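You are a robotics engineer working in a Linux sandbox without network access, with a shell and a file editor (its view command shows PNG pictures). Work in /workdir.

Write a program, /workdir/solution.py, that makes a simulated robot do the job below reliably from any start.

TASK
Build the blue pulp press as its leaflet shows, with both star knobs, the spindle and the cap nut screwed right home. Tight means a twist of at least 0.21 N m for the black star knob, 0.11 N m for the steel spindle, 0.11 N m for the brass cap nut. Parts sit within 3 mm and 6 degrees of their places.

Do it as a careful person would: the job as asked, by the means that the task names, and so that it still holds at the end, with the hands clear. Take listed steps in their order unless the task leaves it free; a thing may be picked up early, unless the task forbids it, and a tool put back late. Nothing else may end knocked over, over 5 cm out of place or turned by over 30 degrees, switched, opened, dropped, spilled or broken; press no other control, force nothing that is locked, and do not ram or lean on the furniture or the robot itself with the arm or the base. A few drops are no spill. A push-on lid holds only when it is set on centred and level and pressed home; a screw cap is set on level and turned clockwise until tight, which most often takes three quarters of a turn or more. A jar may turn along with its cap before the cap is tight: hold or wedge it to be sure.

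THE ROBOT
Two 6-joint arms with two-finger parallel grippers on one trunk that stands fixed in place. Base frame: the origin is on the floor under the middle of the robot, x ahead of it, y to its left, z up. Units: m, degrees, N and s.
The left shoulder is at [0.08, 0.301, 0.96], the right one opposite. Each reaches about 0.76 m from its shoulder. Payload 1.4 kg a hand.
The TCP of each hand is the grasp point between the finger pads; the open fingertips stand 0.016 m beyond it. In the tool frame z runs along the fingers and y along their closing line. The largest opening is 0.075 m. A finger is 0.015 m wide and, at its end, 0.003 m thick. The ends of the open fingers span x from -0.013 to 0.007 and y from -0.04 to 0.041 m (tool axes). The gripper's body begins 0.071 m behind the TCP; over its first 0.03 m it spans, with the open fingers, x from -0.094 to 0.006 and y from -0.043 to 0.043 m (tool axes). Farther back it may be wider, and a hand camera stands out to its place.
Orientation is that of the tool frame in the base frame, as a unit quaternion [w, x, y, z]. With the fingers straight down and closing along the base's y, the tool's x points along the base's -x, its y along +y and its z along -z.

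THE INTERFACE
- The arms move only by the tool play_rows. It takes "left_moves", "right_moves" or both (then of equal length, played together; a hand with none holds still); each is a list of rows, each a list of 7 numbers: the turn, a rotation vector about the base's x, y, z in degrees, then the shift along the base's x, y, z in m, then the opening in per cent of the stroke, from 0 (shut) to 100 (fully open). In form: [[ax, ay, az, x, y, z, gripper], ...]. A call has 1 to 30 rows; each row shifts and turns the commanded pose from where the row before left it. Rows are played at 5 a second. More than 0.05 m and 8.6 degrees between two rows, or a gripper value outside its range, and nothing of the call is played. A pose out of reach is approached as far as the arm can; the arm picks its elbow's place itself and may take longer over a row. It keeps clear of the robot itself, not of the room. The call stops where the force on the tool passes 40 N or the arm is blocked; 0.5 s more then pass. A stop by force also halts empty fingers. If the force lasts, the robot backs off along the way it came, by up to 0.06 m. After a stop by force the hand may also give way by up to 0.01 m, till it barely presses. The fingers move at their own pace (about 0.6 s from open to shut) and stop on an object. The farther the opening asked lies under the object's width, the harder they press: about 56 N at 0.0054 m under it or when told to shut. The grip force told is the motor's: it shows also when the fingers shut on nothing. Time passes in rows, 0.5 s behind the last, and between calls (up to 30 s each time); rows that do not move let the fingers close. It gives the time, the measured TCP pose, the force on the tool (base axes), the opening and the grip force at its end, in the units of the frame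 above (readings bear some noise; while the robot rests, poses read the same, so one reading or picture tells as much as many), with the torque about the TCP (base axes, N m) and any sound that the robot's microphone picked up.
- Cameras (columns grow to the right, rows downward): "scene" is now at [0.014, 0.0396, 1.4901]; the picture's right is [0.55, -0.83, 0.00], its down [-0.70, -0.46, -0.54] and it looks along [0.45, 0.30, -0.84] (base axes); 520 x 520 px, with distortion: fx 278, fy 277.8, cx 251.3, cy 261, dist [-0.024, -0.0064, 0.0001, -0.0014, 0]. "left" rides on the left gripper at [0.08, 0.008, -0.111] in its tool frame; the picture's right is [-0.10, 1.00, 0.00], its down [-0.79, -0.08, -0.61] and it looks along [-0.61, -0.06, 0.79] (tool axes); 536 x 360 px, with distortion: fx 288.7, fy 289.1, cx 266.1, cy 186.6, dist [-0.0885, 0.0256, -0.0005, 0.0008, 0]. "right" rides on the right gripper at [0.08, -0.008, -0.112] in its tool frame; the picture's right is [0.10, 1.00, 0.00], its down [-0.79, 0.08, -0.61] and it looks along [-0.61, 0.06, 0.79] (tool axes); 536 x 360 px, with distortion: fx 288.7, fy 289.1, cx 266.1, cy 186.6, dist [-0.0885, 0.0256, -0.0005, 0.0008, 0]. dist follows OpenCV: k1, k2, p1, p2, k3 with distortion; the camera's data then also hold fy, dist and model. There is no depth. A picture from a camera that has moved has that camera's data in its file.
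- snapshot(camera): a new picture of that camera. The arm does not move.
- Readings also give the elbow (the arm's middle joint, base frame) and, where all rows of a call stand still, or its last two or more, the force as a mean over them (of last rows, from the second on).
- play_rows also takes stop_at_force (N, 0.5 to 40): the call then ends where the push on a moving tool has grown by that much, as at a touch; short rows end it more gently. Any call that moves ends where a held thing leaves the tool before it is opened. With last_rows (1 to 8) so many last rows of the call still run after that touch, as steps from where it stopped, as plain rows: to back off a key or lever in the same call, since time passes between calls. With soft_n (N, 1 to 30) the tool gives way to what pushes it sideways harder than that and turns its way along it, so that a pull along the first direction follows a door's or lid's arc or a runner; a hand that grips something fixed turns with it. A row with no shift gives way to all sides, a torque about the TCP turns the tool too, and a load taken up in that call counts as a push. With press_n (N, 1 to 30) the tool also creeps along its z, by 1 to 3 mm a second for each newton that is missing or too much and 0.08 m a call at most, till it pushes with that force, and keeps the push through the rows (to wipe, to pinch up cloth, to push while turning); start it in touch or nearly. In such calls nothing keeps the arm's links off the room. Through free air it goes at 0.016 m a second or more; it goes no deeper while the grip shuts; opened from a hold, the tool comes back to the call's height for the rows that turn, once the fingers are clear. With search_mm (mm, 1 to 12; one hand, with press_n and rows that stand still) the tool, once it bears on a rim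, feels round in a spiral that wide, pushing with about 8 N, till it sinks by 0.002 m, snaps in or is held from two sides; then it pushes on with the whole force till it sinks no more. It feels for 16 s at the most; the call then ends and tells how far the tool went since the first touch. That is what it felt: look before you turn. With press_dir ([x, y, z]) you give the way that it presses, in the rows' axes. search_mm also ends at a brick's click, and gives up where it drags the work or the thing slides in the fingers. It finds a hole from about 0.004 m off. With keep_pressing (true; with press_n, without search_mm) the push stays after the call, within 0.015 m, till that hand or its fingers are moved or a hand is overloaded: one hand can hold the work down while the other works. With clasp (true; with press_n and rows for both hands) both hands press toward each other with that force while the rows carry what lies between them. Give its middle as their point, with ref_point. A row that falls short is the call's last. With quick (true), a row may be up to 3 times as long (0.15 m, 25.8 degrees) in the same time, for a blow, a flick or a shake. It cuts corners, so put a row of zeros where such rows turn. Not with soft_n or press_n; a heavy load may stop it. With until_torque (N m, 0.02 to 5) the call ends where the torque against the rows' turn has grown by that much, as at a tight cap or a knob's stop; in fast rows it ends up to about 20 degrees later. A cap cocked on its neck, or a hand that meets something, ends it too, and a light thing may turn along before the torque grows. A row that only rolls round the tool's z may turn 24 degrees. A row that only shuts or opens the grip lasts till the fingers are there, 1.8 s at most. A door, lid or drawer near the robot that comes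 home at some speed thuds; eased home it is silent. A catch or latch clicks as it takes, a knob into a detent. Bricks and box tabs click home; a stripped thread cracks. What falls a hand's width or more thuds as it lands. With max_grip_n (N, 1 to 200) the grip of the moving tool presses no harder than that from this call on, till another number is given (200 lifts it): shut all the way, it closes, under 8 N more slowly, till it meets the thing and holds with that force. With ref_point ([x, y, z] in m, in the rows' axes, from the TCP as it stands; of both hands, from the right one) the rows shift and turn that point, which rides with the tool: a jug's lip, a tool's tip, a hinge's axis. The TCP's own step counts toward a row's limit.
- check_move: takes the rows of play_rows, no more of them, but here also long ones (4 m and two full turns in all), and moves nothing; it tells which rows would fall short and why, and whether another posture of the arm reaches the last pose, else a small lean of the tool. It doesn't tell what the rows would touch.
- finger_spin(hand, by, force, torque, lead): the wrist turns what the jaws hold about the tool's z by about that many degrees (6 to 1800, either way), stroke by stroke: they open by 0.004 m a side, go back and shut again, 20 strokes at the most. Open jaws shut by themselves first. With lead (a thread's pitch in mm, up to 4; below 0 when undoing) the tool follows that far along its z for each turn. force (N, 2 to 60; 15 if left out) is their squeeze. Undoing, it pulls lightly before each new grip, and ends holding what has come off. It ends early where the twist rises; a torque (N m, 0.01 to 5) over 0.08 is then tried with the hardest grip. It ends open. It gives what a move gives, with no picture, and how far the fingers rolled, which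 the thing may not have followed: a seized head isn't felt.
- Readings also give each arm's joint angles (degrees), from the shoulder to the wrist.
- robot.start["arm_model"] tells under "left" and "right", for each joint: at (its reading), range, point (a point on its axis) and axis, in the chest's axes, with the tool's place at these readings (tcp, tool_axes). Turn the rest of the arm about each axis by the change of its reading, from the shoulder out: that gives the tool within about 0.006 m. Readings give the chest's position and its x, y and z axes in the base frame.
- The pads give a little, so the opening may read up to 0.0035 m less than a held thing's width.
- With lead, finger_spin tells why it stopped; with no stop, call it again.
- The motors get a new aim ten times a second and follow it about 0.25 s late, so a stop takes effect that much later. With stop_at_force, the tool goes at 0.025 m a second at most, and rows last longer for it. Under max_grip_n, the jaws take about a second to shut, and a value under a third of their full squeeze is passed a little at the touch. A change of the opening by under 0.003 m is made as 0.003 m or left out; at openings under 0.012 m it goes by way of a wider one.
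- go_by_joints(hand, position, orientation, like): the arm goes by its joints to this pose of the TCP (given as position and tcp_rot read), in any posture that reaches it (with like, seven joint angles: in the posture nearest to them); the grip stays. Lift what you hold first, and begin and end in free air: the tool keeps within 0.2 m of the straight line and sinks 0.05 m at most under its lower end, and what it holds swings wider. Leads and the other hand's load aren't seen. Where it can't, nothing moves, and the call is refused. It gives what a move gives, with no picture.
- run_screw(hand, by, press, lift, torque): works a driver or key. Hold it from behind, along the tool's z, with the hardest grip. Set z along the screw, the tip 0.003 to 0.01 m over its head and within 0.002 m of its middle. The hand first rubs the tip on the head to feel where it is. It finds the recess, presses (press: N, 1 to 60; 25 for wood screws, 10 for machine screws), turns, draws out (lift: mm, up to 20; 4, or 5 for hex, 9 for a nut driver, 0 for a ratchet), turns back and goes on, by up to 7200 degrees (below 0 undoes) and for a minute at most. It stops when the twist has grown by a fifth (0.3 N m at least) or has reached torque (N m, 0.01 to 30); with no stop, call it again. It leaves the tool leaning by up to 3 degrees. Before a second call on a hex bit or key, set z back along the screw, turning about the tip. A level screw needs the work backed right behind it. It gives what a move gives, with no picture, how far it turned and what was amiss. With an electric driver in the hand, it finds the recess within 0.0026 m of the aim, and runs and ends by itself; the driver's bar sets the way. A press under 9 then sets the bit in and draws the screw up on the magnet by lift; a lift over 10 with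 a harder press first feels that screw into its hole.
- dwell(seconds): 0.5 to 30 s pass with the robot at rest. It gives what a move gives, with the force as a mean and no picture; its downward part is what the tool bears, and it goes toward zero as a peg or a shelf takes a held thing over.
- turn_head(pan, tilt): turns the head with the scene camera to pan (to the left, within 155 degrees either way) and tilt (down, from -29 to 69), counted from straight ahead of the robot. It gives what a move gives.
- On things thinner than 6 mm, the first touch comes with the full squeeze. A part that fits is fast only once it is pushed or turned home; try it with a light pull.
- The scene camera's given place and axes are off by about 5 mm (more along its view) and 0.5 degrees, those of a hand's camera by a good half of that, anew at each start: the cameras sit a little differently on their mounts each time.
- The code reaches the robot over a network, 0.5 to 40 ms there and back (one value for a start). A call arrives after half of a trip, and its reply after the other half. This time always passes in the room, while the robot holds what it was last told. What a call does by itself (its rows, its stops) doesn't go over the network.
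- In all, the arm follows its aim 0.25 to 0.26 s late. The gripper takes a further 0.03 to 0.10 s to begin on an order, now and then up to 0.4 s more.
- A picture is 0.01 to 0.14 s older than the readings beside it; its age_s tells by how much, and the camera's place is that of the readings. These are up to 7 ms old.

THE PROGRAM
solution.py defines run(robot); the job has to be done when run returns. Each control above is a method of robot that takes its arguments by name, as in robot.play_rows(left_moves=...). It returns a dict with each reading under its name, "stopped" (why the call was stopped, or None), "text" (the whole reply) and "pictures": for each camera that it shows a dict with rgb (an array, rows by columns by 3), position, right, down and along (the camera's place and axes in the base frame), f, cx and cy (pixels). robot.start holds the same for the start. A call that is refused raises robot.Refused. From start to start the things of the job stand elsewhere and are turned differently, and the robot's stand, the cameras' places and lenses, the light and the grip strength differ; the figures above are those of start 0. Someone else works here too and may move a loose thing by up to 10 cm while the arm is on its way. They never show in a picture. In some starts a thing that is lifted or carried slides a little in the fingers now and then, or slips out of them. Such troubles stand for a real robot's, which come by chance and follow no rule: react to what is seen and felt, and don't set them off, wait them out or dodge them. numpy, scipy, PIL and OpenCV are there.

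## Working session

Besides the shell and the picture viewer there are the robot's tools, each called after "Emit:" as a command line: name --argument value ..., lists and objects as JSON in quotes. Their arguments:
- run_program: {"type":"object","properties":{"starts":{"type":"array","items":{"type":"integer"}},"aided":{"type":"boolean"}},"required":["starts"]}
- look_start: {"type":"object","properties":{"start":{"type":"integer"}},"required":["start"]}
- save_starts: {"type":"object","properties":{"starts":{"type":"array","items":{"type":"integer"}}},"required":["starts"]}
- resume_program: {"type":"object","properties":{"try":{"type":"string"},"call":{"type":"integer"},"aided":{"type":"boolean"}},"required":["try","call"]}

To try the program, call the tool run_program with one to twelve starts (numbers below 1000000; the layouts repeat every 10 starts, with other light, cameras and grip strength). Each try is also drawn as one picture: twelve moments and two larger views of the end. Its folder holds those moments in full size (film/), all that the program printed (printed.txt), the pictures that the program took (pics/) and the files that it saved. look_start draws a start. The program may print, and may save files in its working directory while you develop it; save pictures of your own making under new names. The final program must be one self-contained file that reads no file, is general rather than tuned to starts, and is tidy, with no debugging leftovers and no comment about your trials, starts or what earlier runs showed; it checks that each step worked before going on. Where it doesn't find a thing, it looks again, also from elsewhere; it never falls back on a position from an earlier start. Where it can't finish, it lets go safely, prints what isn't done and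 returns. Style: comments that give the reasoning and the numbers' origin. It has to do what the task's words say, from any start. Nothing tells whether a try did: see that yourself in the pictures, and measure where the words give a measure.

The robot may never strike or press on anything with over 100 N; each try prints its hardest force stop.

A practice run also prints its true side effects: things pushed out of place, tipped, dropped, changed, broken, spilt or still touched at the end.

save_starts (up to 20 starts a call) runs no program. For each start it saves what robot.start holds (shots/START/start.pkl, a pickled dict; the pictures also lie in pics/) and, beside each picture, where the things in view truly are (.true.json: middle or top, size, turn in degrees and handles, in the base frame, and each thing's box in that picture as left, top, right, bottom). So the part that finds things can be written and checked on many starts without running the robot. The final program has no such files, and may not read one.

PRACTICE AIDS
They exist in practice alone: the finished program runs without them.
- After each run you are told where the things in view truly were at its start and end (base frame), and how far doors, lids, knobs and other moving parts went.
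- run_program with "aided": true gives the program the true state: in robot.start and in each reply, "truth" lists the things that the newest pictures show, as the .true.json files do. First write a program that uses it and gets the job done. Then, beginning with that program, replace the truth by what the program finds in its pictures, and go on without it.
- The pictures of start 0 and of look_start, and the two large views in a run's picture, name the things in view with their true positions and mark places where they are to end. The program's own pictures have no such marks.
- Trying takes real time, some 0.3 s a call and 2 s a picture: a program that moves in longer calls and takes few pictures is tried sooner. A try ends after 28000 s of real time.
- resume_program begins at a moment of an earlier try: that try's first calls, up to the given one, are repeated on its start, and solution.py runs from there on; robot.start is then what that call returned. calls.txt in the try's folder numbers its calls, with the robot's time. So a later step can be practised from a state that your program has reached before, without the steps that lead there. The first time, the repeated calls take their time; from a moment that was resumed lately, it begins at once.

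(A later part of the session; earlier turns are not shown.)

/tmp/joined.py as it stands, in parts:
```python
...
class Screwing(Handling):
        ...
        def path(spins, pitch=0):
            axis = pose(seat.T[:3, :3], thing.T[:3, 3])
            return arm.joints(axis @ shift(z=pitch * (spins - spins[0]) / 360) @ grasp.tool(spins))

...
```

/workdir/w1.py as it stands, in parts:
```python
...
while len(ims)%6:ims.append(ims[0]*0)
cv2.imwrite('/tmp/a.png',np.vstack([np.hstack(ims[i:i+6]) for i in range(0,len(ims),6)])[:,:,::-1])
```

```bash
cd /workdir && cat src/75_planning.py; sed -n 60,149p src/30_kinematics.py
```

```text
# -------------------------------------------------------------------- choosing the grasps
# The press stands too far off for fingers that point straight down. So the hand is tilted
# about its closing line: the pads stay upright, and a part stays as level as it was taken.

PINCH = np.array([0, 0, 8 * MM])    # where the pads hold a part, in the tool's frame
TIP = shift(z=0.016)                # the fingers' ends
FOOT = np.array([0, 0, 10 * MM])    # where a pillar meets a part that it is to draw along
SHAFT = 9.8 * MM                    # of the spindle, between its collar and its tip
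SPINS = np.arange(0.0, 360, 7.5)


class Grasp(NamedTuple):
    unspun: np.ndarray      # the tool's pose in the part's frame
    width: float
    worth: float = 1        # less for those that are only a makeshift

    def tool(self, spin):
        return turn("z", spin) @ self.unspun

    def gape(self, spare):
        return min(self.width + (spare / 2 if self.width == SHAFT else spare), WIDEST)


@functools.cache
def grasps(name):
    """All ways to hold a part, and a table over them and the spins about the part's axis
    of how good they are: 0 where the hand would meet the part short of its pads."""
    part, pinch = PARTS[name], shift(*-PINCH)
    tilted = turn("y", -np.arange(-180, 180, 5)) @ DOWN
    found = [Grasp(at(z=part.pinch) @ T @ pinch, part.width * MM) for T in tilted]
    if name in TUMBLES:
        # Once it has fallen over, the table may leave room for the very fingertips only.
        found += [Grasp(at(z=part.pinch - 5) @ T @ at(z=-12), part.width * MM, 0.4) for T in tilted]
    if name == "spindle":
        # Where it lies across the reach, the fingertips take its collar by the two faces.
        found += [Grasp(at(16, z=44) @ turn("y", -90) @ turn("z", roll) @ pinch, 15.5 * MM, 0.9)
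                  for roll in (90, -90)]
        # Its shaft may be within reach where the collar is not.
        found += [Grasp(at(z=66.5) @ turn("y", -tilt) @ DOWN @ at(z=-11), SHAFT, 0.5)
                  for tilt in range(-70, -15, 5)]
    good = np.zeros((len(found), len(SPINS)))
    for row, grasp in zip(good, found):
        balls = np.r_[finger_balls(grasp.width + 4 * MM), body_balls(1)[3]]
        P = carried(grasp.tool(SPINS), balls[:, :3]).reshape(-1, 3)
        clear = SHAPES[name].distance(P).reshape(len(SPINS), -1) > balls[:, 3]
        row[:] = grasp.worth * clear.all(1)
    return found, good


class Carry(NamedTuple):
    """One pick and place: the spins are about the part's axis, at its start and its goal."""
    thing: Thing
    arm: Arm
    grasp: Grasp
    spin: float
    spin_there: float
    origin: np.ndarray      # where the part is taken from
    stop: np.ndarray        # a resting place on the way, or None for the part's seat


class Pull(NamedTuple):
    """A stroke that draws a part nearer, with the shut fingertips or with a pillar's foot."""
    arm: Arm
    hoe: Carry              # the pillar's, or None
    start: np.ndarray       # poses of the hook, counted from the part's origin
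    end: np.ndarray


class Planner(Survey):

    setbacks = 0        # with each one the choice gets more random, so as not to repeat it

    def ease(self, arm, tools, opening, rise, thing):
        """How comfortably an arm reaches tool poses, and those up to `rise` above them: 0 where
        it can't, and 1 with supple joints and 8 mm round the hand."""
        Q = arm.joints(np.array([tools, raised(tools, rise / 2), raised(tools, rise),
                                 shift(z=rise) @ tools]))
        ease = supple(arm, Q).min(0).clip(0, 1)
        for q in Q:
            if ease.any():
                room = self.clearance(arm, q[ease > 0], finger_balls(opening), [thing], alone=True)
                ease[ease > 0] = np.minimum(ease[ease > 0], np.clip((room - MM) / (7 * MM), 0, 1))
        return ease

    def holds(self, thing, T, rise=0.05, spare=0.018):
        """The ease of a part's grasps at the pose T: a table over arms, grasps and spins."""
        found, good = grasps(thing.name)
        tools = T @ np.array([grasp.tool(SPINS) for grasp in found])
        # A tilt of 25 degrees reaches well. Pads that lean by over 30 degrees can't get round
        # a lying part, but for a shaft that has room under it.
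        good = good * (1 - (155 - lean(tools)) ** 2 / 8000) * (lean(tools) > 105)
        good *= np.abs(tools[..., 2, 1]) < [[0.8 * (lean(T) > 45) if g.width == SHAFT else 0.5]
                                            for g in found]
        table = np.zeros((len(self.arms),) + good.shape)
        for ease, arm in zip(table, self.arms):
            for gape in {grasp.gape(spare) for grasp in found}:
                chosen = (good > 0) & np.array([[grasp.gape(spare) == gape] for grasp in found])
                ease[chosen] = good[chosen] * self.ease(arm, tools[chosen], gape, rise, thing)
        chance = min(0.25 * self.setbacks, 0.8)
        return table * self.dice.uniform(1 - chance, 1, table.shape[:2] + (1,))

    def holds_at(self, thing, seat, rise, spare):
        """The same for work on the press. Tilted backwards, a hand has its camera looking
        straight down, where it can't tell heights nor parts from their shadows."""
        backwards = np.array([[grasp.unspun[2, 0]] for grasp in grasps(thing.name)[0]])
        return self.holds(thing, seat.T, rise, spare) * np.clip(1 - 2 * backwards, 0.05, 1)

    def resting_places(self, thing):
        """Poses in which a part could be put down for a new grasp: among the places where
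        the parts first lay, the free one that is handiest for each arm, and for both."""
        P = self.bench
        room = np.min([apart(t, P + 5 * MM * UP) for t in self.things if t is not thing], 0)
        room -= thing.shape.radius
        away = np.array([norm((P - shoulder(arm.side))[:, :2]) for arm in self.arms])
        rests, places = [LYING if thing.name == "spindle" else np.eye(4)], []
        if lean(thing.T) > 30 and thing.name in TUMBLES:
            rests.append(resting(thing.name, TUMBLES[thing.name][0]))
        rests = [turn("z", yaw) @ rest for rest in rests
                 for yaw in range(0, 360, 30 if lean(rest) or PARTS[thing.name].turns else 360)]
        for distance in (*away, away.max(0)):
            merit = np.minimum(room, 0.07) - 0.5 * np.abs(distance - 0.35) - 9 * (room < 0.012)
            if merit.max() > -1:
                places += list(shift(*P[merit.argmax()]) @ rests)
        return places

    def plan(self, thing, seat, begun=None, early=False):
        """The next carry towards a part's seat, or None if no hand gets at the part. It ends
        on the table if it's too `early` for the part, or if it was `begun` and went wrong."""
        part, found = PARTS[thing.name], grasps(thing.name)[0]
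        period = len(SPINS) // part.turns if part.turns else 1

        def kept(table):
            # A part keeps its grasp through a carry, but for the spins that look alike.
            return neighbourly(table).reshape(-1, len(SPINS) // period, period)

        def link(a, b):
            return np.sqrt(a.max(1) * b.max(1))

        start = kept(self.holds(thing, thing.T, *headroom(thing, thing.parent)))
        goal, stop = kept(self.holds_at(thing, seat, *headroom(thing, True))), None
        direct = -1 if begun or early else link(start, goal).max()
        if begun:
            held = np.zeros((len(self.arms), len(found), len(SPINS)))
            row = [grasp is begun.grasp for grasp in found]
            held[self.arms.index(begun.arm), row, SPINS == begun.spin] = 1
            start = kept(held)
        if direct < 0.45 and start.any():
            places = self.resting_places(thing) + ([begun.origin] if begun else [])
            tables = [kept(self.holds(thing, T)) for T in places]
            onward = [link(a, goal).max() for a in tables]
            onward = [max(onward[i], *[0.6 * min(link(a, b).max(), more)
                                       for b, more in zip(tables, onward)])
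                      for i, a in enumerate(tables)]
            # A part that is in the hand has to be put down, even where nothing comes of it.
            merit = [0.6 * np.sqrt(link(start, a).max() * (more + 0.01 * bool(begun)))
                     for a, more in zip(tables, onward)]
            self.note("staging", direct, max(merit, default=0), max(onward, default=0))
            if max(merit, default=0) > direct:
                goal, stop = tables[np.argmax(merit)], places[np.argmax(merit)]
        merit = link(start, goal)
        if not merit.any() or (stop is None and direct < 0):
            return None
        row, column = np.unravel_index(merit.argmax(), merit.shape)
        spins = [SPINS[table[row, :, column].argmax() * period + column] for table in (start, goal)]
        self.note("plan", thing.name, merit.max(), row // len(found), row % len(found) * 5 - 180, *spins, stop is None)
        return Carry(thing, self.arms[row // len(found)], found[row % len(found)], *spins,
                     begun.origin if begun else thing.T, stop)

    def plan_rake(self, thing):
        """The best pull for a part that lies too far off to be pinched, or None. Where the
        fingertips only just get behind it, a pillar in the fingers adds 50 mm to them."""
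        arm = min(self.arms, key=lambda a: norm(shoulder(a.side) - thing.T[:3, 3]))
        hoes, best = [], (-np.inf, None)
        for pillar in self.named("pillar"):
            ease = neighbourly(self.holds(pillar, pillar.T)[self.arms.index(arm)])
            row, column = np.unravel_index(ease.argmax(), ease.shape)
            if ease.any() and pillar is not thing and not pillar.parent:
                grasp, spin = grasps("pillar")[0][row], SPINS[column]
                hoes.append((ease.max(), Carry(pillar, arm, grasp, spin, spin, pillar.T, pillar.T)))
        hoes = [None] + [hoe for _, hoe in sorted(hoes, key=lambda option: option[0])[-1:]]
        for (worth, draw), hoe, side in itertools.product(self.draws(thing, arm), hoes, (-1, 1)):
            worth -= 0.1 * bool(hoe)
            if worth + 0.7 > best[0]:
                margin, pull = self.pull(thing, arm, hoe, draw, side)
                if margin > 0 and worth + min(margin, 0.7) > best[0]:
                    best = worth + min(margin, 0.7), pull
        return best[1]

    def draws(self, thing, arm):
        """Ways in which a part could be drawn over the table, the worthiest first. Each is as
        long as it takes to make the part easy to pinch, if nothing is in the way so far."""
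        heading, found = bearing(thing.T[:3, 3] - shoulder(arm.side)), []
        skin = carried(thing.T, thing.shape.skin)
        others = [t for t in self.things if t is not thing]
        for aside in range(-60, 61, 20):
            ways = -np.outer(np.arange(0.02, 0.091, 0.01), turn("z", heading + aside)[:3, 0])
            free = [all(apart(t, skin + way).min() > 0 for t in others) for way in ways]
            ways = ways[np.cumprod(free) > 0][2:]
            if len(ways):
                # The part falls 25 mm short: the hook starts in the air, and the soft arm trails.
                ends = shift(*(ways - 0.025 * unit(ways)).T) @ thing.T
                eased = [self.holds(thing, T).max() for T in ends]
                worth = 2 * np.minimum(eased, 0.4) - 3 * norm(ways) - abs(aside) / 300
                found.append((worth.max(), ways[worth.argmax()]))
        return sorted(found, key=lambda option: -option[0])

    def pull(self, thing, arm, hoe, draw, side):
        """The best pull along `draw` and the worst of its margins: 0 where it just works, and 1
        with ease. The hand is rolled to one `side`, so that its body stays off the table."""
        centre, spared = spot_under(thing, self.table), [hoe.thing] if hoe else []
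        outward = bearing(centre - shoulder(arm.side))
        near = [t for t in self.things
                if t not in spared and apart(t, centre + 5 * MM * UP) < thing.shape.radius + 0.09]
        hook, girth, (tips, shanks) = TIP, 0, np.split(finger_balls(0), [30])
        if hoe:
            held = inverse(hoe.grasp.tool(hoe.spin))
            hook, girth = shift(*carried(held, FOOT)), hoe.grasp.width / 2
            tips = np.concatenate([Tube.ring(girth - 2 * MM, z * MM)[0][::2]
                                   for z in (2, 7, 13, 20, 28)])
            tips = np.c_[carried(held, tips), np.full(len(tips), 2 * MM)]
            shanks = finger_balls(2 * girth)
        P, r = tips[:, :3], tips[:, 3]

        def stages(X, more=0):
            """Tool poses over the start, and at the start, middle and end. The hook is aimed
            `up` mm over the table, which stops it if that is less than 0."""
            yaw, tilt, roll, along, across, up = X.T
            T = shift(*centre) @ turn("z", bearing(-draw)) @ at(along, across)
            facing = turn("z", outward + yaw) @ turn("y", -tilt) @ DOWN @ turn("z", roll)
            T[:, :3, :3] = facing[:, :3, :3]
            # The hand ends steeper than it began, so that the wrist stays where it is.
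            twist = np.r_[-220 * np.cross(UP, draw), draw]
            T = np.array([nudged(T, share * twist) for share in (0, 0, 0.5, 1)]) @ inverse(hook)
            lowest = (carried(T, P)[..., 2] - r).min(-1)
            T[..., 2, 3] += self.table + np.maximum(up + more, 0) * MM - lowest
            T[0, :, 2, 3] += top(thing) - self.table + 0.012
            return T

        def merit(X):
            T = stages(X)
            Q, B = arm.joints(T), carried(T[1], P)
            spare = np.min([apart(t, B + rise * MM * UP) - r
                            for t in near for rise in (5, 11)], (0, 2))
            B = carried(stages(X, 3)[1], P)     # the hand may be this much too high
            # A hook that slopes over a rim meets it later, and draws it along all the same.
            bite = np.max([r - apart(thing, B + ahead * MM * unit(draw))
                           for ahead in (8, 13, 18)], 0)
            touch = (B[np.arange(len(B)), bite.argmax(1)] - centre) / MM
            room = np.min([self.clearance(arm, q, shanks, spared + [thing], True) for q in Q], 0)
            # The push goes through the part's middle, and so low that nothing topples.
            margins = np.minimum([
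                1.3 * supple(arm, Q).min(0), (room / MM - 7) / 8, (spare / MM - 1) / 5,
                (bite.max(1) / MM - 2) / 3, 1.5 - np.abs(np.cross(touch, unit(draw))[:, 2]) / 4,
                (19 - touch[:, 2]) / 5], 1)
            return margins.min(0) + 0.1 * margins.mean(0) - 0.1

        # Random pulls first; then the best are varied, by less and less.
        reach, wide = (thing.shape.radius + girth) / MM + 8, girth / MM + 10
        low, high = np.array([[-50, 25, 57 * side - 58, -reach, -wide, -3],
                              [50, 80, 57 * side + 58, reach, wide, 9]])
        X = self.dice.uniform(low, high, (12000, 6))
        T = stages(X)[:2]
        ends = carried(T[1], hook[:3, 3])
        X = X[(arm.leeway(arm.joints(T)).min(0) > 0) & (apart(thing, ends) > girth + 2 * MM)
              & (apart(thing, ends + 13 * MM * unit(draw)) < girth + 2 * MM)][:600]
        if len(X) == 0:
            return 0, None
        for scatter in np.geomspace(0.07, 0.01, 14):
            best = X[np.argsort(-merit(X))[:25]]
            varied = self.dice.normal(self.dice.choice(best, 200), scatter * (high - low))
            X = np.r_[best, varied.clip(low, high)]
        path = shift(*-thing.T[:3, 3]) @ at(z=2 * min(X[0, 5], 0)) @ stages(X[:1])[1::2, 0]
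        self.note("rake", bool(hoe), merit(X[:1])[0], (draw * 1e3).round().tolist(), X[0].round().tolist())
        return merit(X[:1])[0], Pull(arm, hoe, *(path @ hook))

    def plan_strokes(self, thing, seat):
        """The arm, the grasp and the run of spins that turn a part best. A long stroke saves
        regrips, but its ends must not be awkward."""
        table = self.holds_at(thing, seat, PARTS[thing.name].thread * MM + 0.03, 0.012)
        worst, best = table, (0,)
        for n in range(1, 19):
            worst = np.minimum(worst, np.roll(table, n, -1))
            merit = np.minimum(worst, 0.7) * n / (n + 4) + 0.05 * worst
            if merit.max() > best[0]:
                best = (merit.max(), n, *np.unravel_index(merit.argmax(), merit.shape))
        if not best[0]:
            raise Mishap(f"no hand can turn the {thing.name}")
        _, n, side, row, first = best
        self.note("strokes", thing.name, best[0], side, row * 5 - 180, SPINS[first], n * 7.5)
        return self.arms[side], grasps(thing.name)[0][row], SPINS[first] - SPINS[:n + 1]


def supple(arm, Q):
    """0 where a joint is at the end of its use, and 1 with 15 degrees to each limit. The elbow
    gets more: near full stretch it opens by a degree for each mm that the goal is off."""
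    return np.minimum((arm.leeway(Q) - 2) / 13, (Q[..., 2] - arm.offset[2] - CROOK - 12) / 24)


def headroom(thing, guided):
    """How far a part must be lifted to come free, and how much wider than it the fingers open."""
    return (PARTS[thing.name].entry * MM + 0.03, 0.008) if guided else (0.05, 0.018)


def raised(tool, rise):
    """A tool pose moved up along the plane of its pads."""
    up = UP - tool[..., 2:3, 1] * tool[..., :3, 1]
    return pose(tool[..., :3, :3], tool[..., :3, 3] + rise * up / up[..., 2:])


def apart(thing, P):
    """The distances of points from a thing."""
    return thing.shape.distance(carried(inverse(thing.T), P.reshape(-1, 3))).reshape(P.shape[:-1])


def top(thing):
    return carried(thing.T, thing.shape.skin)[:, 2].max()


def neighbourly(ease):
    """Prefers the middle of a range of good spins."""
    return np.where(ease > 0, 0.6 * ease + 0.4 * np.mean(
        [np.roll(ease, k, -1) for k in range(-4, 5)], 0), 0)
    lift = np.arctan2(a, b) - np.arctan2(FOREARM * np.sin(bend),
                                         UPPER_ARM + FOREARM * np.cos(bend))
    yaw = np.arccos(np.clip(-side * (z * across).sum(-1), -1, 1))
    x0 = (swing @ turn("y", np.degrees(pitch)))[..., :3, 0]
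    roll = -side * np.arctan2((np.cross(x0, x) * z).sum(-1), (x0 * x).sum(-1))
    lift, bend, pitch, yaw, roll = np.degrees([lift, bend, pitch, yaw, roll])
    return np.stack([-side * bearing(wrist), lift, bend + CROOK,
                     pitch - lift - bend - CROOK, yaw, roll], -1)


def attainable(q):
    """The nearest angles that the robot is sure to accept as an aim."""
    return np.clip(q, np.maximum(LOWEST + 0.5, [-180, -180, CROOK + 6, -180, -180, -180]),
                   HIGHEST - 0.5)


def leeway(q):
    """Degrees to the nearest joint limit. An elbow within 10 degrees of straight counts as
    one, for there the robot's own solution strays, and so does a wrist near gimbal lock."""
    low = np.maximum(LOWEST, [-180, -180, CROOK + 10, -180, 15, -180])
    high = np.minimum(HIGHEST, [180, 180, 180, 180, 165, 180])
    return np.minimum(q - low, high - q).min(-1)


# The hand in its tool frame, in mm, measured in pictures. A finger is a wedge; its sections
# are (z, back edge's x, thickness), and its front face lies at x = 7.
FINGER = [(16, -6, 3), (-12, -30, 7.5), (-54, -67, 25), (-70, -80, 25)]
# The left hand's finger outlines as its camera sees them, y counted from each pad's face.
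FINGER_OUTLINES = {
    -1: [(-38, -1.1, -22.4), (-5.6, 0.6, 13.9), (5.7, 0, 16.3), (7.1, -2.2, 15.7),
         (7.1, -7.1, -11.6), (6.9, -24.8, -53.4), (7, -24.7, -61)],
    1: [(-29.8, 1, -13.6), (-5.9, 0.2, 14.9), (5.5, 0.6, 17.1), (6.8, 2.9, 16.5),
        (7.2, 7.6, -11.7), (6.5, 24, -49.2), (4.7, 25.3, -66)]}


def hand_shape(opening):
    """Fingers and rail, for what they hide."""
    solids = [Prism(-90, -66, box(-94, 8, -50, 50), seen="")]
    for sign in (-1, 1):
        for pair in zip(FINGER, FINGER[1:]):
            solids.append(Hull([(x, sign * y, z) for z, back, thick in pair
                                for x in (back - 1, 8) for y in (0, thick + 1)],
                               shift(y=sign * opening / 2)))
    return Shape(*solids)


def finger_outlines(side, opening):
    return Shape(*[Outline(np.array(line) * [1, side, 1], shift(y=sign * side * opening / 2))
                   for sign, line in FINGER_OUTLINES.items()])


def finger_balls(opening):
    balls = []
    for z in (14, 7, -1, -11, -23, -37, -51, -63):
        back, thick = (np.interp(-z, [-f[0] for f in FINGER], [f[i] for f in FINGER])
                       for i in (1, 2))
        r = max(thick / 2, 2)
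        for x in np.linspace(back + r, 7 - r, 3 if z > 5 else 4):
            balls += [(x, sign * (opening / MM / 2 + r), z, r) for sign in (-1, 1)]
    return np.array(balls) * MM


def body_balls(side):
    """Balls (x, y, z, radius) that cover the arm short of its fingers, link by link."""
    hand = [(x, y, -80, 13) for x in (-4, -24, -44, -64, -84) for y in (-34, -12, 12, 34)]
    hand += [(-44, 0, -105, 30), (-44, 0, -135, 30), (-82, 0, -97, 16),
             (87, 8 * side, -120, 19), (62, 6 * side, -123, 8), (45, 4 * side, -124, 8),
             (28, 3 * side, -125, 8), (10, 0, -125, 10)]
    upper = [(0, 0, z, 48) for z in (150, 205, 264)]
    fore = [(-58 * (1 - z / 252), 0, z, r) for z, r in (
        (0, 42), (45, 42), (90, 42), (130, 42), (165, 42), (198, 48), (226, 51), (252, 51))]
    pitch = [(0, 0, 74, 43), (-55, 0, 74, 45), (-45, 0, 30, 36)]
    return [np.array(b) * MM for b in (upper, fore, pitch, hand)]


def arm_balls(side, q, extra=np.zeros((0, 4))):
    """The arm as balls in the base frame, with `extra` ones that ride on the tool."""
    frames = links(side, q)
    upper, fore, pitch, hand = body_balls(side)
    groups = [(frames[1], upper), (frames[2], fore), (frames[3], pitch),
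              (frames[5] @ TOOL, np.r_[hand, extra])]
    return (np.concatenate([carried(T, b[:, :3]) for T, b in groups], -2),
            np.concatenate([b[:, 3] for _, b in groups]))


# The robot's own trunk: the beam, the housings of both shoulders and the post of its head.
TRUNK = Thing("trunk", Shape(
    Prism(700, 905, box(-70, 155, -430, 430), seen=""),
    *[Tube(900, 1010, 55, at=at(60, y), seen="") for y in (-300, 300)],
    Tube(900, 1450, 45, at=at(-30), seen="")), np.eye(4))
```

View /workdir/runs/030_start151/film.png

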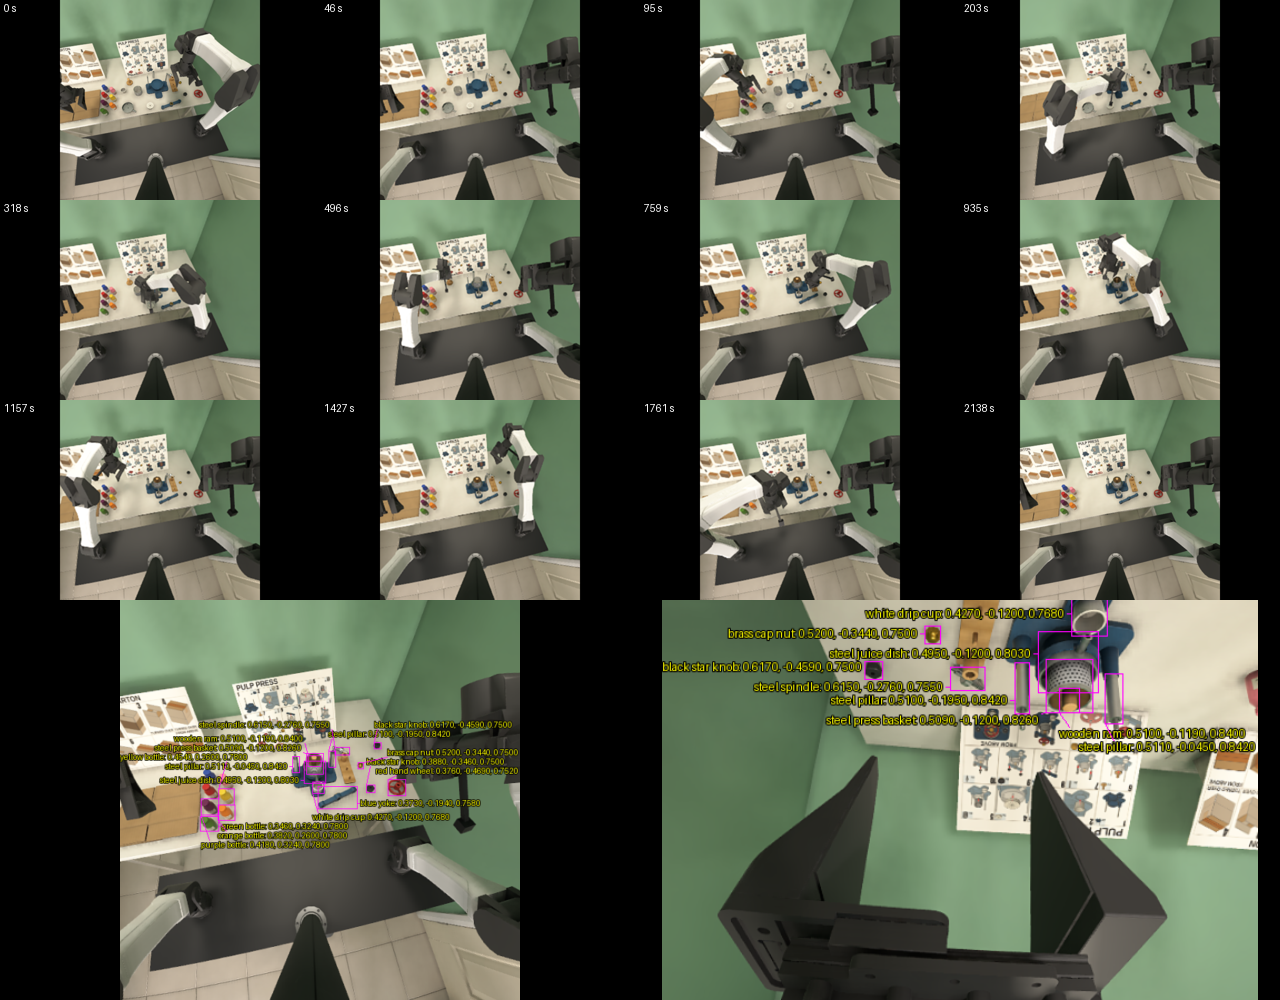

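```bash
cd /workdir && cat > y1.py <<'E'
"""y1.py run i j ...: sheet of a try's own pictures (by index among snapshots; negative from the end); or list"""
import sys,glob,cv2,numpy as np,os
d='/workdir/runs/'+sys.argv[1]
F=sorted(glob.glob(d+'/pics/*.png'),key=lambda f:(int(os.path.basename(f).split('_')[0]),f))
if len(sys.argv)==2: print(' '.join(os.path.basename(f)[:-4].replace('_left','L').replace('_right','R').replace('_scene','S') for f in F));sys.exit()
by={int(os.path.basename(f).split('_')[0]):f for f in F}
ims=[]
for a in sys.argv[2:]:
    f=by[int(a)] if int(a)>=0 else F[int(a)]
    im=cv2.resize(cv2.imread(f),(536,360));cv2.putText(im,os.path.basename(f),(5,15),0,.5,(0,0,255),1);ims.append(im)
n=3 if len(ims)>4 else 2
while len(ims)%n: ims.append(0*ims[0])
cv2.imwrite('/tmp/a.png',np.vstack([np.hstack(ims[i:i+n]) for i in range(0,len(ims),n)]))
E
for s in 151 155 156 157 158; do echo == $s; python3 y1.py 030_start$s | cut -c1-900; done; cat runs/030_start155/pics/$(ls runs/030_start155/pics | tail -2 | head -1)
```

```text
== 151
000L 000R 000S 006S 010L 014L 017L 021L 025L 029L 035R 040R 045R 050R 054R 057R 064L 068L 074R 077R 081R 085R 088R 096L 098L 111L 117L 122L 123R 130L 131R 142L 143R 151R 153R 164R 171R 177R 178L 182R 183L 195R 196L 204R 206R 212R 218R 222R 223L 239R 240L 248R 249L 259R 260L 269R 271R 280R 287R 292R 293L 302R 303L 310R 311L 319R 320L 331R 332L 340L 343L 355L 360L 366L 367R 375L 376R 384L 385R 395L 396R 403R 405R 416R 420R 424R 425L 435R 436L 443R 444L 455R 456L 462R 464R 476R 480R 484R 485L 497R 498L 508R 509L 515R 517R 525R 534R 538R 542R 547L 551L 556R 559R 562R 565R 571L 574L 579R 583R 586R 589R 592R 596R 599R 604L 607L 612R 615R 618R 623R 628L 631L 637R 640R 644R 647R 650R 653R 656R 661L 665L 670R 673R 677R 680R 685L 688L 694R 697R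 700R 703R 709R 712R 715R 720L 724L 729R 732R 735R 738R 743L 746L 751R 754R 757R 761R 764R 767R 770R 775L 778L 783R 786R 789R 793R 799L 802L 807R 810R 814R 
== 155
000L 000R 000S 006S 010L 013L 017L 021L 025L 028L 035R 038R 042R 047R 051R 054R 061L 064L 070R 074R 078R 082R 087R 094L 096L 105L 110L 114L 115R 120L 121R 131L 132R 140R 146L 148L 162L 174L 176L 186L 192L 196L 197R 203L 204R 216L 217R 226R 228R 238R 243R 247R 248L 258R 259L 270R 271L 283R 284L 295R 296L 303L 305L 315L 321L 325L 326R 336L 337R 352L 353R 358L 359R 370L 371R 379L 381L 391L 396L 401L 402R 410L 411R 422L 423R 427L 428R 441L 442R 448R 450R 461R 469R 474R
== 156
000L 000R 000S 006S 010L 015L 019L 025L 030L 034L 040R 044R 047R 053R 057R 060R 067L 071L 077R 080R 084R 088R 091R 098L 100L 110L 114L 118L 119R 124L 125R 138L 139R 146L 148L 157L 163L 167L 168R 178L 179R 189L 190R 197L 199L 207L 212L 216L 217R 223L 224R 232L 233R 244L 245R 254L 256L 264L 271L 276L 277R 284L 285R 290L 291R 301L 302R 311L 313L 323L 328L 332L 333R 340L 341R 345L 346R 353L 354R 368L 369R 375L 377L 384L 388L 392L 393R 399L 400R 406L 407R 421L 422R 429L 431L 438L 442L 447L 448R 452L 453R 457L 458R 464L 465R 479L 480R 486L 488L 494L 498L 504L 505R 515L 516R 531L 532R 545L 546R 559L 560R 569L 571L 579L 583L 587L 588R 594L 595R 600L 601R 609L 610R 615L 617L 638L 653L 674L 689L 724L 783L 792L 794L 798L 803R 806R 809R 811R 818R 822R 826R 827L 833R 834L 840R 841L 850R 851L 857L 860L 877L 895L 909L 924L 938L 953L 1010L 1020L 1022L 1027R 1029R 1042R 1045R 1049R 1052R 1055R 1058R 1060
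== 157
000L 000R 000S 006S 010L 014L 018L 022L 026L 029L 036R 041R 045R 049R 052R 056R 063L 066L 072R 076R 080R 084R 088R 095L 098L 102L 105L 110L 113L 119R 123R 129L 135R 142L 149L 152L 158L 163L 167L 173R 176R 181L 187R 192R 196R 199R 203R 208L 213L 218R 221R 227L 232R 238L 241L 247R 251R 256L 262R 266R 269R 274R 279L 283L 289R 292R 297L 303R 308L 311L 317R 320R 325L 329L 335R 339R 343R 349L 352L 357R 360R 365L 370L 373L 376L 381R 384R 390L 395R 398R 401R 406R 411L 414L 419R 422R 427L 433R 438L 441L 446R 451R 456L 461L 466R 469R 473R 478L 481L 486R 490R 495L 501R 506L 509L 514R 517R 523L 529R 533R 537R 541R 547L 550L 555R 558R 563L 568R 574L 577L 582R 586R 591L 594L 599R 603R 607R 612L 615L 620R 623R 628L 633R 639L 642L 647R 651R 656L 661R 665R 670R 673R 678L 681L 686R 689R 695L 701R 707L 710L 715R 719R 724L 729R 734R 739L 742L 746L 749L 752L 757R 760R 765L 770R 776L 779L 784R 788R 794L 800R 
== 158
000L 000R 000S 006S 010L 013L 017L 021L 026L 031L 037R 042R 047R 050R 054R 059R 066L 069L 076R 080R 084R 088R 093R 098R 100R 115R 136L 138L 153L 159L 164L 165R 169L 170R 176L 177R 187L 188R 194R 196R 205R 212R 217R 218L 227R 228L 236R 237L 245R 247R 256R 260R 264R 265L 273R 274L 279R 280L 286R 287L 301R 302L 310R 312R 326R 332R 336R 337L 346R 347L 358R 359L 370R 371L 378L 380L 392L 397L 401L 402R 415L 416R 425L 426R 435L 436R 443R 445R 454R 458R 462R 463L 468R 469L 477R 478L 484R 485L 493R 494L 499R 500L 504R 510R 511L 517R 518L 526R 527L 536R 537L 541R 547R 548L 560R 561L 567R 569R 584R 588R 592R 593L 602R 603L 610R 611L 614R 619R 620L 627R 628L 632R 633L 637R 648R 649L 657R 658L 661R 666R 667L 671R 672L 680R 691R 694R 697R 700R 706R 710R 714R 715L 719R 720L 725R 726L 735R 736L 741R 742L 746R 749R 750L 756R 757L 764R 765L 778R 779L 786R 788R 796R 800R 804R 805L 811R 812L 827R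 828L 834R 
{"position": [0.3946, -0.0352, 1.0431], "right": [0.4061, 0.8924, 0.1966], "down": [0.6506, -0.4334, 0.6236], "along": [0.6417, -0.1253, -0.7567], "f": 288.7, "cx": 266.1, "cy": 186.6, "fy": 289.1, "dist": [-0.0885, 0.0256, -0.0005, 0.0008, 0], "model": "radial", "age_s": 0.037}
```

```bash
cd /workdir && python3 y1.py 030_start151 517 525 534 538 542 556 && cp /tmp/a.png /tmp/b.png && python3 y1.py 030_start155 448 450 461 469 474 442
```

```text
(no output)
```

View /tmp/b.png

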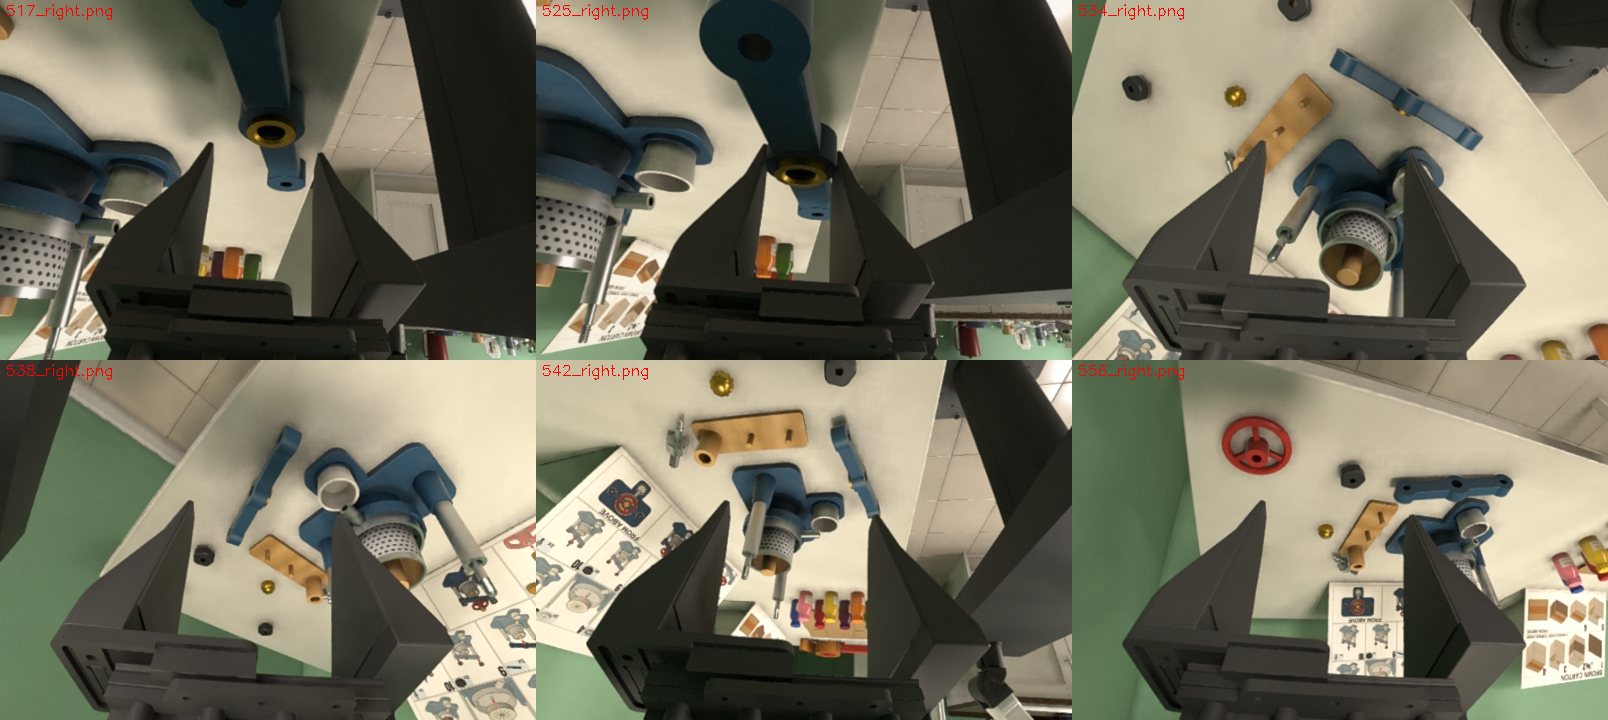

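View /tmp/a.png

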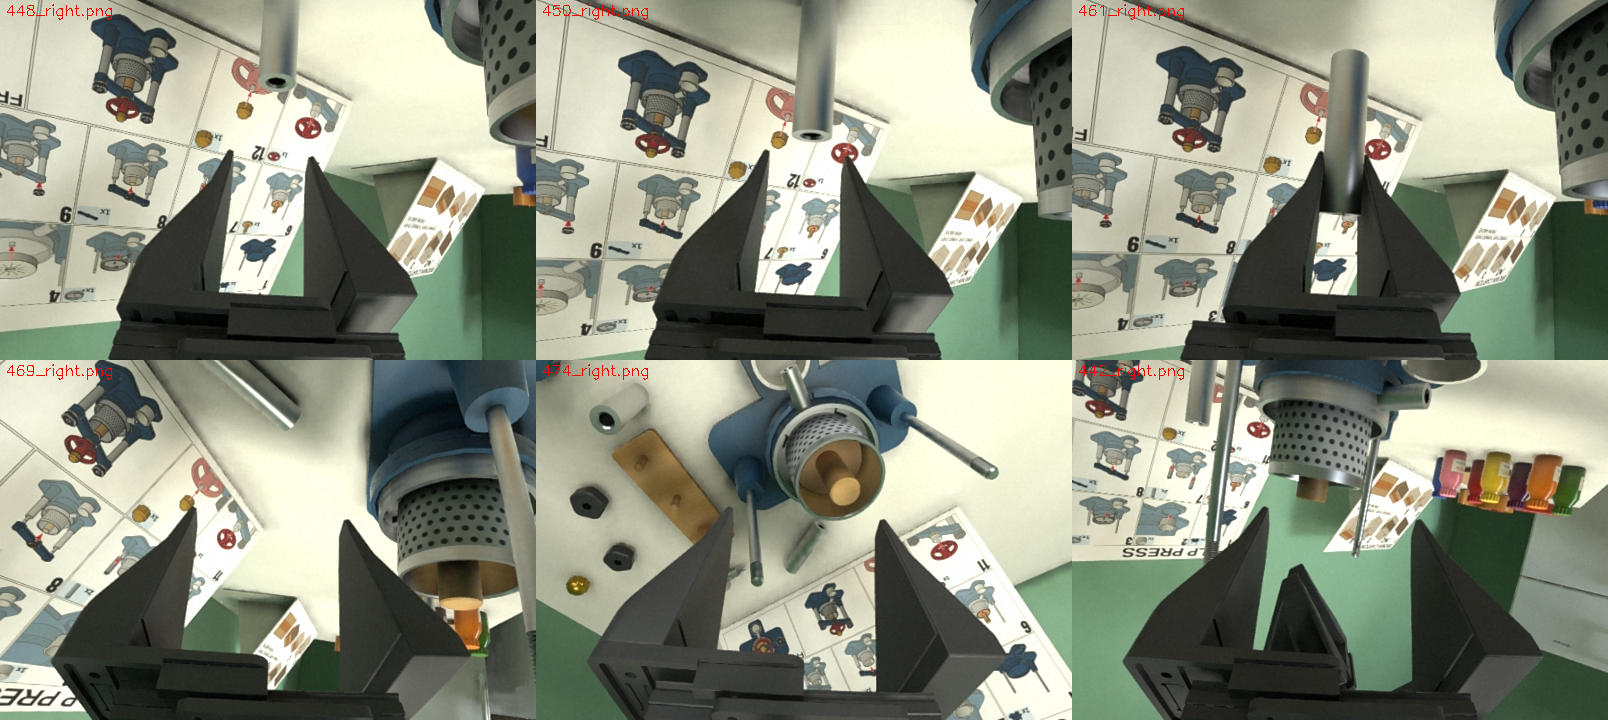

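```bash
cd /workdir && python3 y1.py 030_start156 | cut -c880-1500; python3 y1.py 030_start157 95 98 102 105 110 113 && cp /tmp/a.png /tmp/b.png; python3 y1.py 030_start158 592 602 603 610 657 658
```

```text
052R 1055R 1058R 1060R 1067R 1070R 1073R 1076R 1079R 1083R 1085R 1092R 1095R 1098R 1101R 1104R 1108R 1110R 1117R 1121R 1124R 1127R 1130R 1133R 1135R 1142R 1145R 1148R 1151R 1155R 1158R 1160R 1167R 1170R 1173R 1176R 1179R 1182R 1184R 1191R 1194R 1198R 1201R 1204R 1207R 1209R 1216R 1220R 1223R 1226R 1230R 1233R 1235R 1243R 1246R 1249R 1252R 1255R 1258R 1260R 1267R 1270R 1273R 1276R 1279R 1282R 1284R 1292R 1295R 1298R 1301R 1304R 1307R 1309R 1317R 1320R 1323R 1327R 1331R
```

View /tmp/b.png

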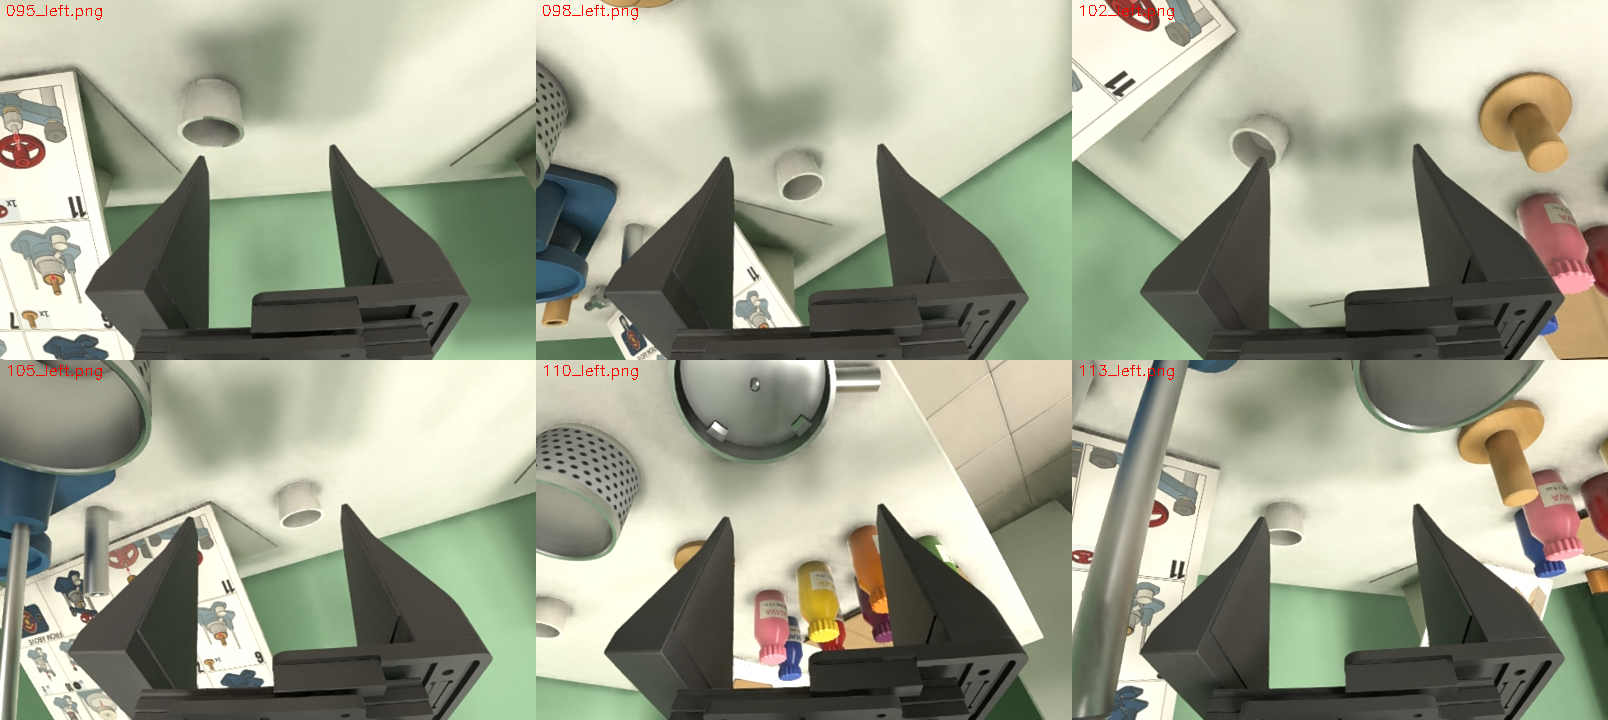

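View /tmp/a.png

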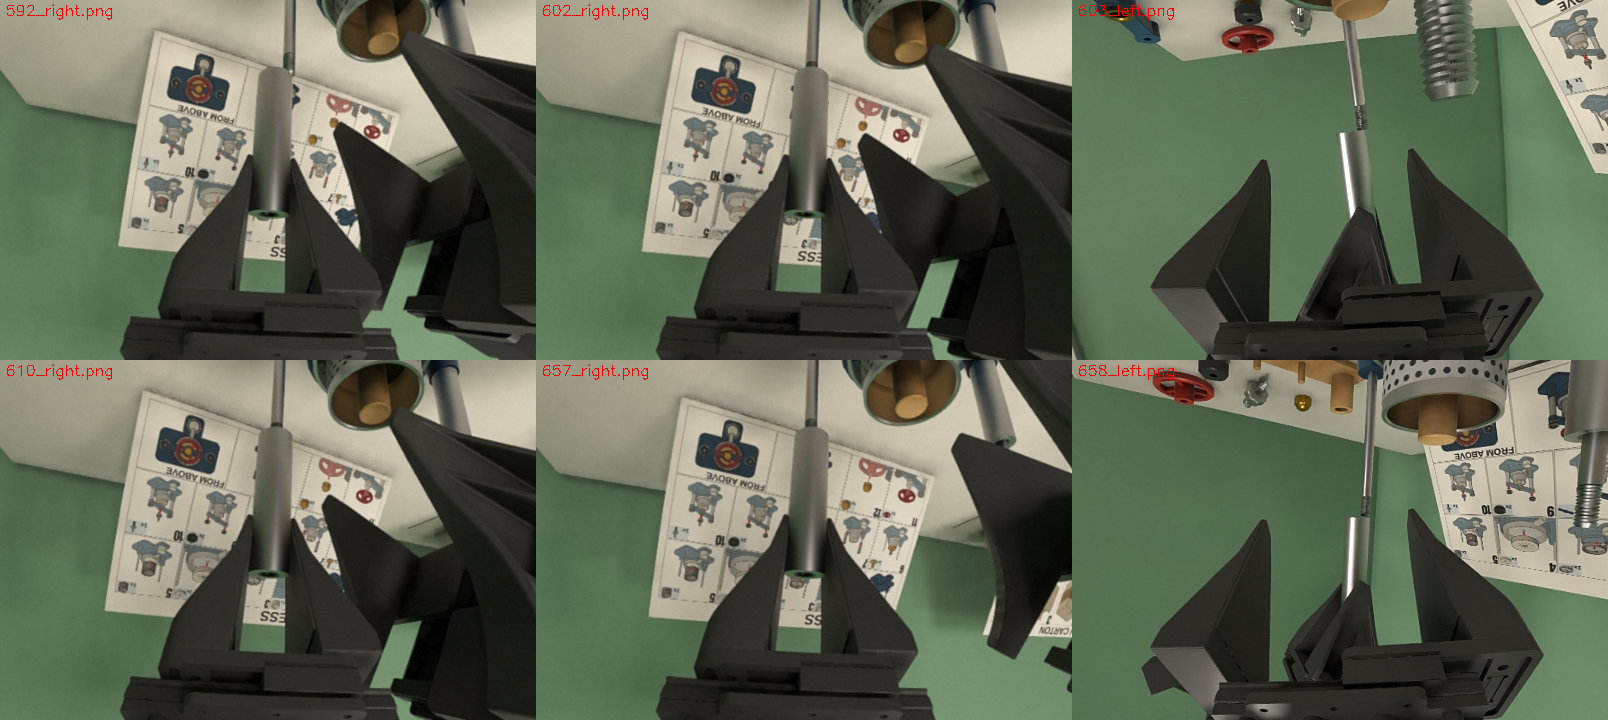

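```bash
cd /workdir && python3 y1.py 030_start156 1027 1029 1042 1045 1058 1060 && cp /tmp/a.png /tmp/b.png
```

```text
(no output)
```

View /tmp/b.png

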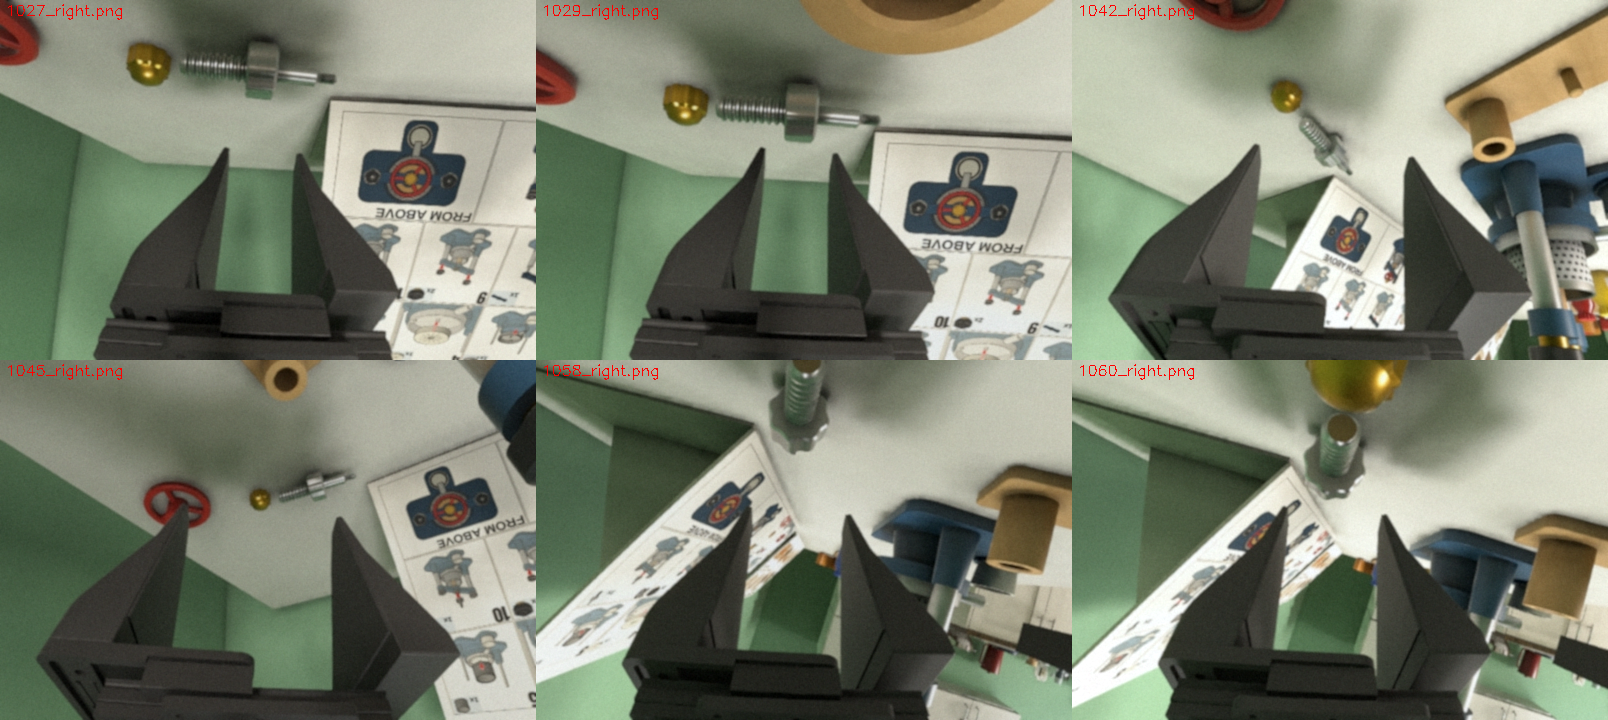

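Emit:
save_starts --starts '[151,155,156,157,158]'

```text
shots/151: start.pkl, pics/000_scene.true.json, pics/000_right.true.json, pics/000_left.true.json
shots/155: start.pkl, pics/000_scene.true.json, pics/000_right.true.json, pics/000_left.true.json
shots/156: start.pkl, pics/000_scene.true.json, pics/000_right.true.json, pics/000_left.true.json
shots/157: start.pkl, pics/000_scene.true.json, pics/000_right.true.json, pics/000_left.true.json
shots/158: start.pkl, pics/000_scene.true.json, pics/000_right.true.json, pics/000_left.true.json
```

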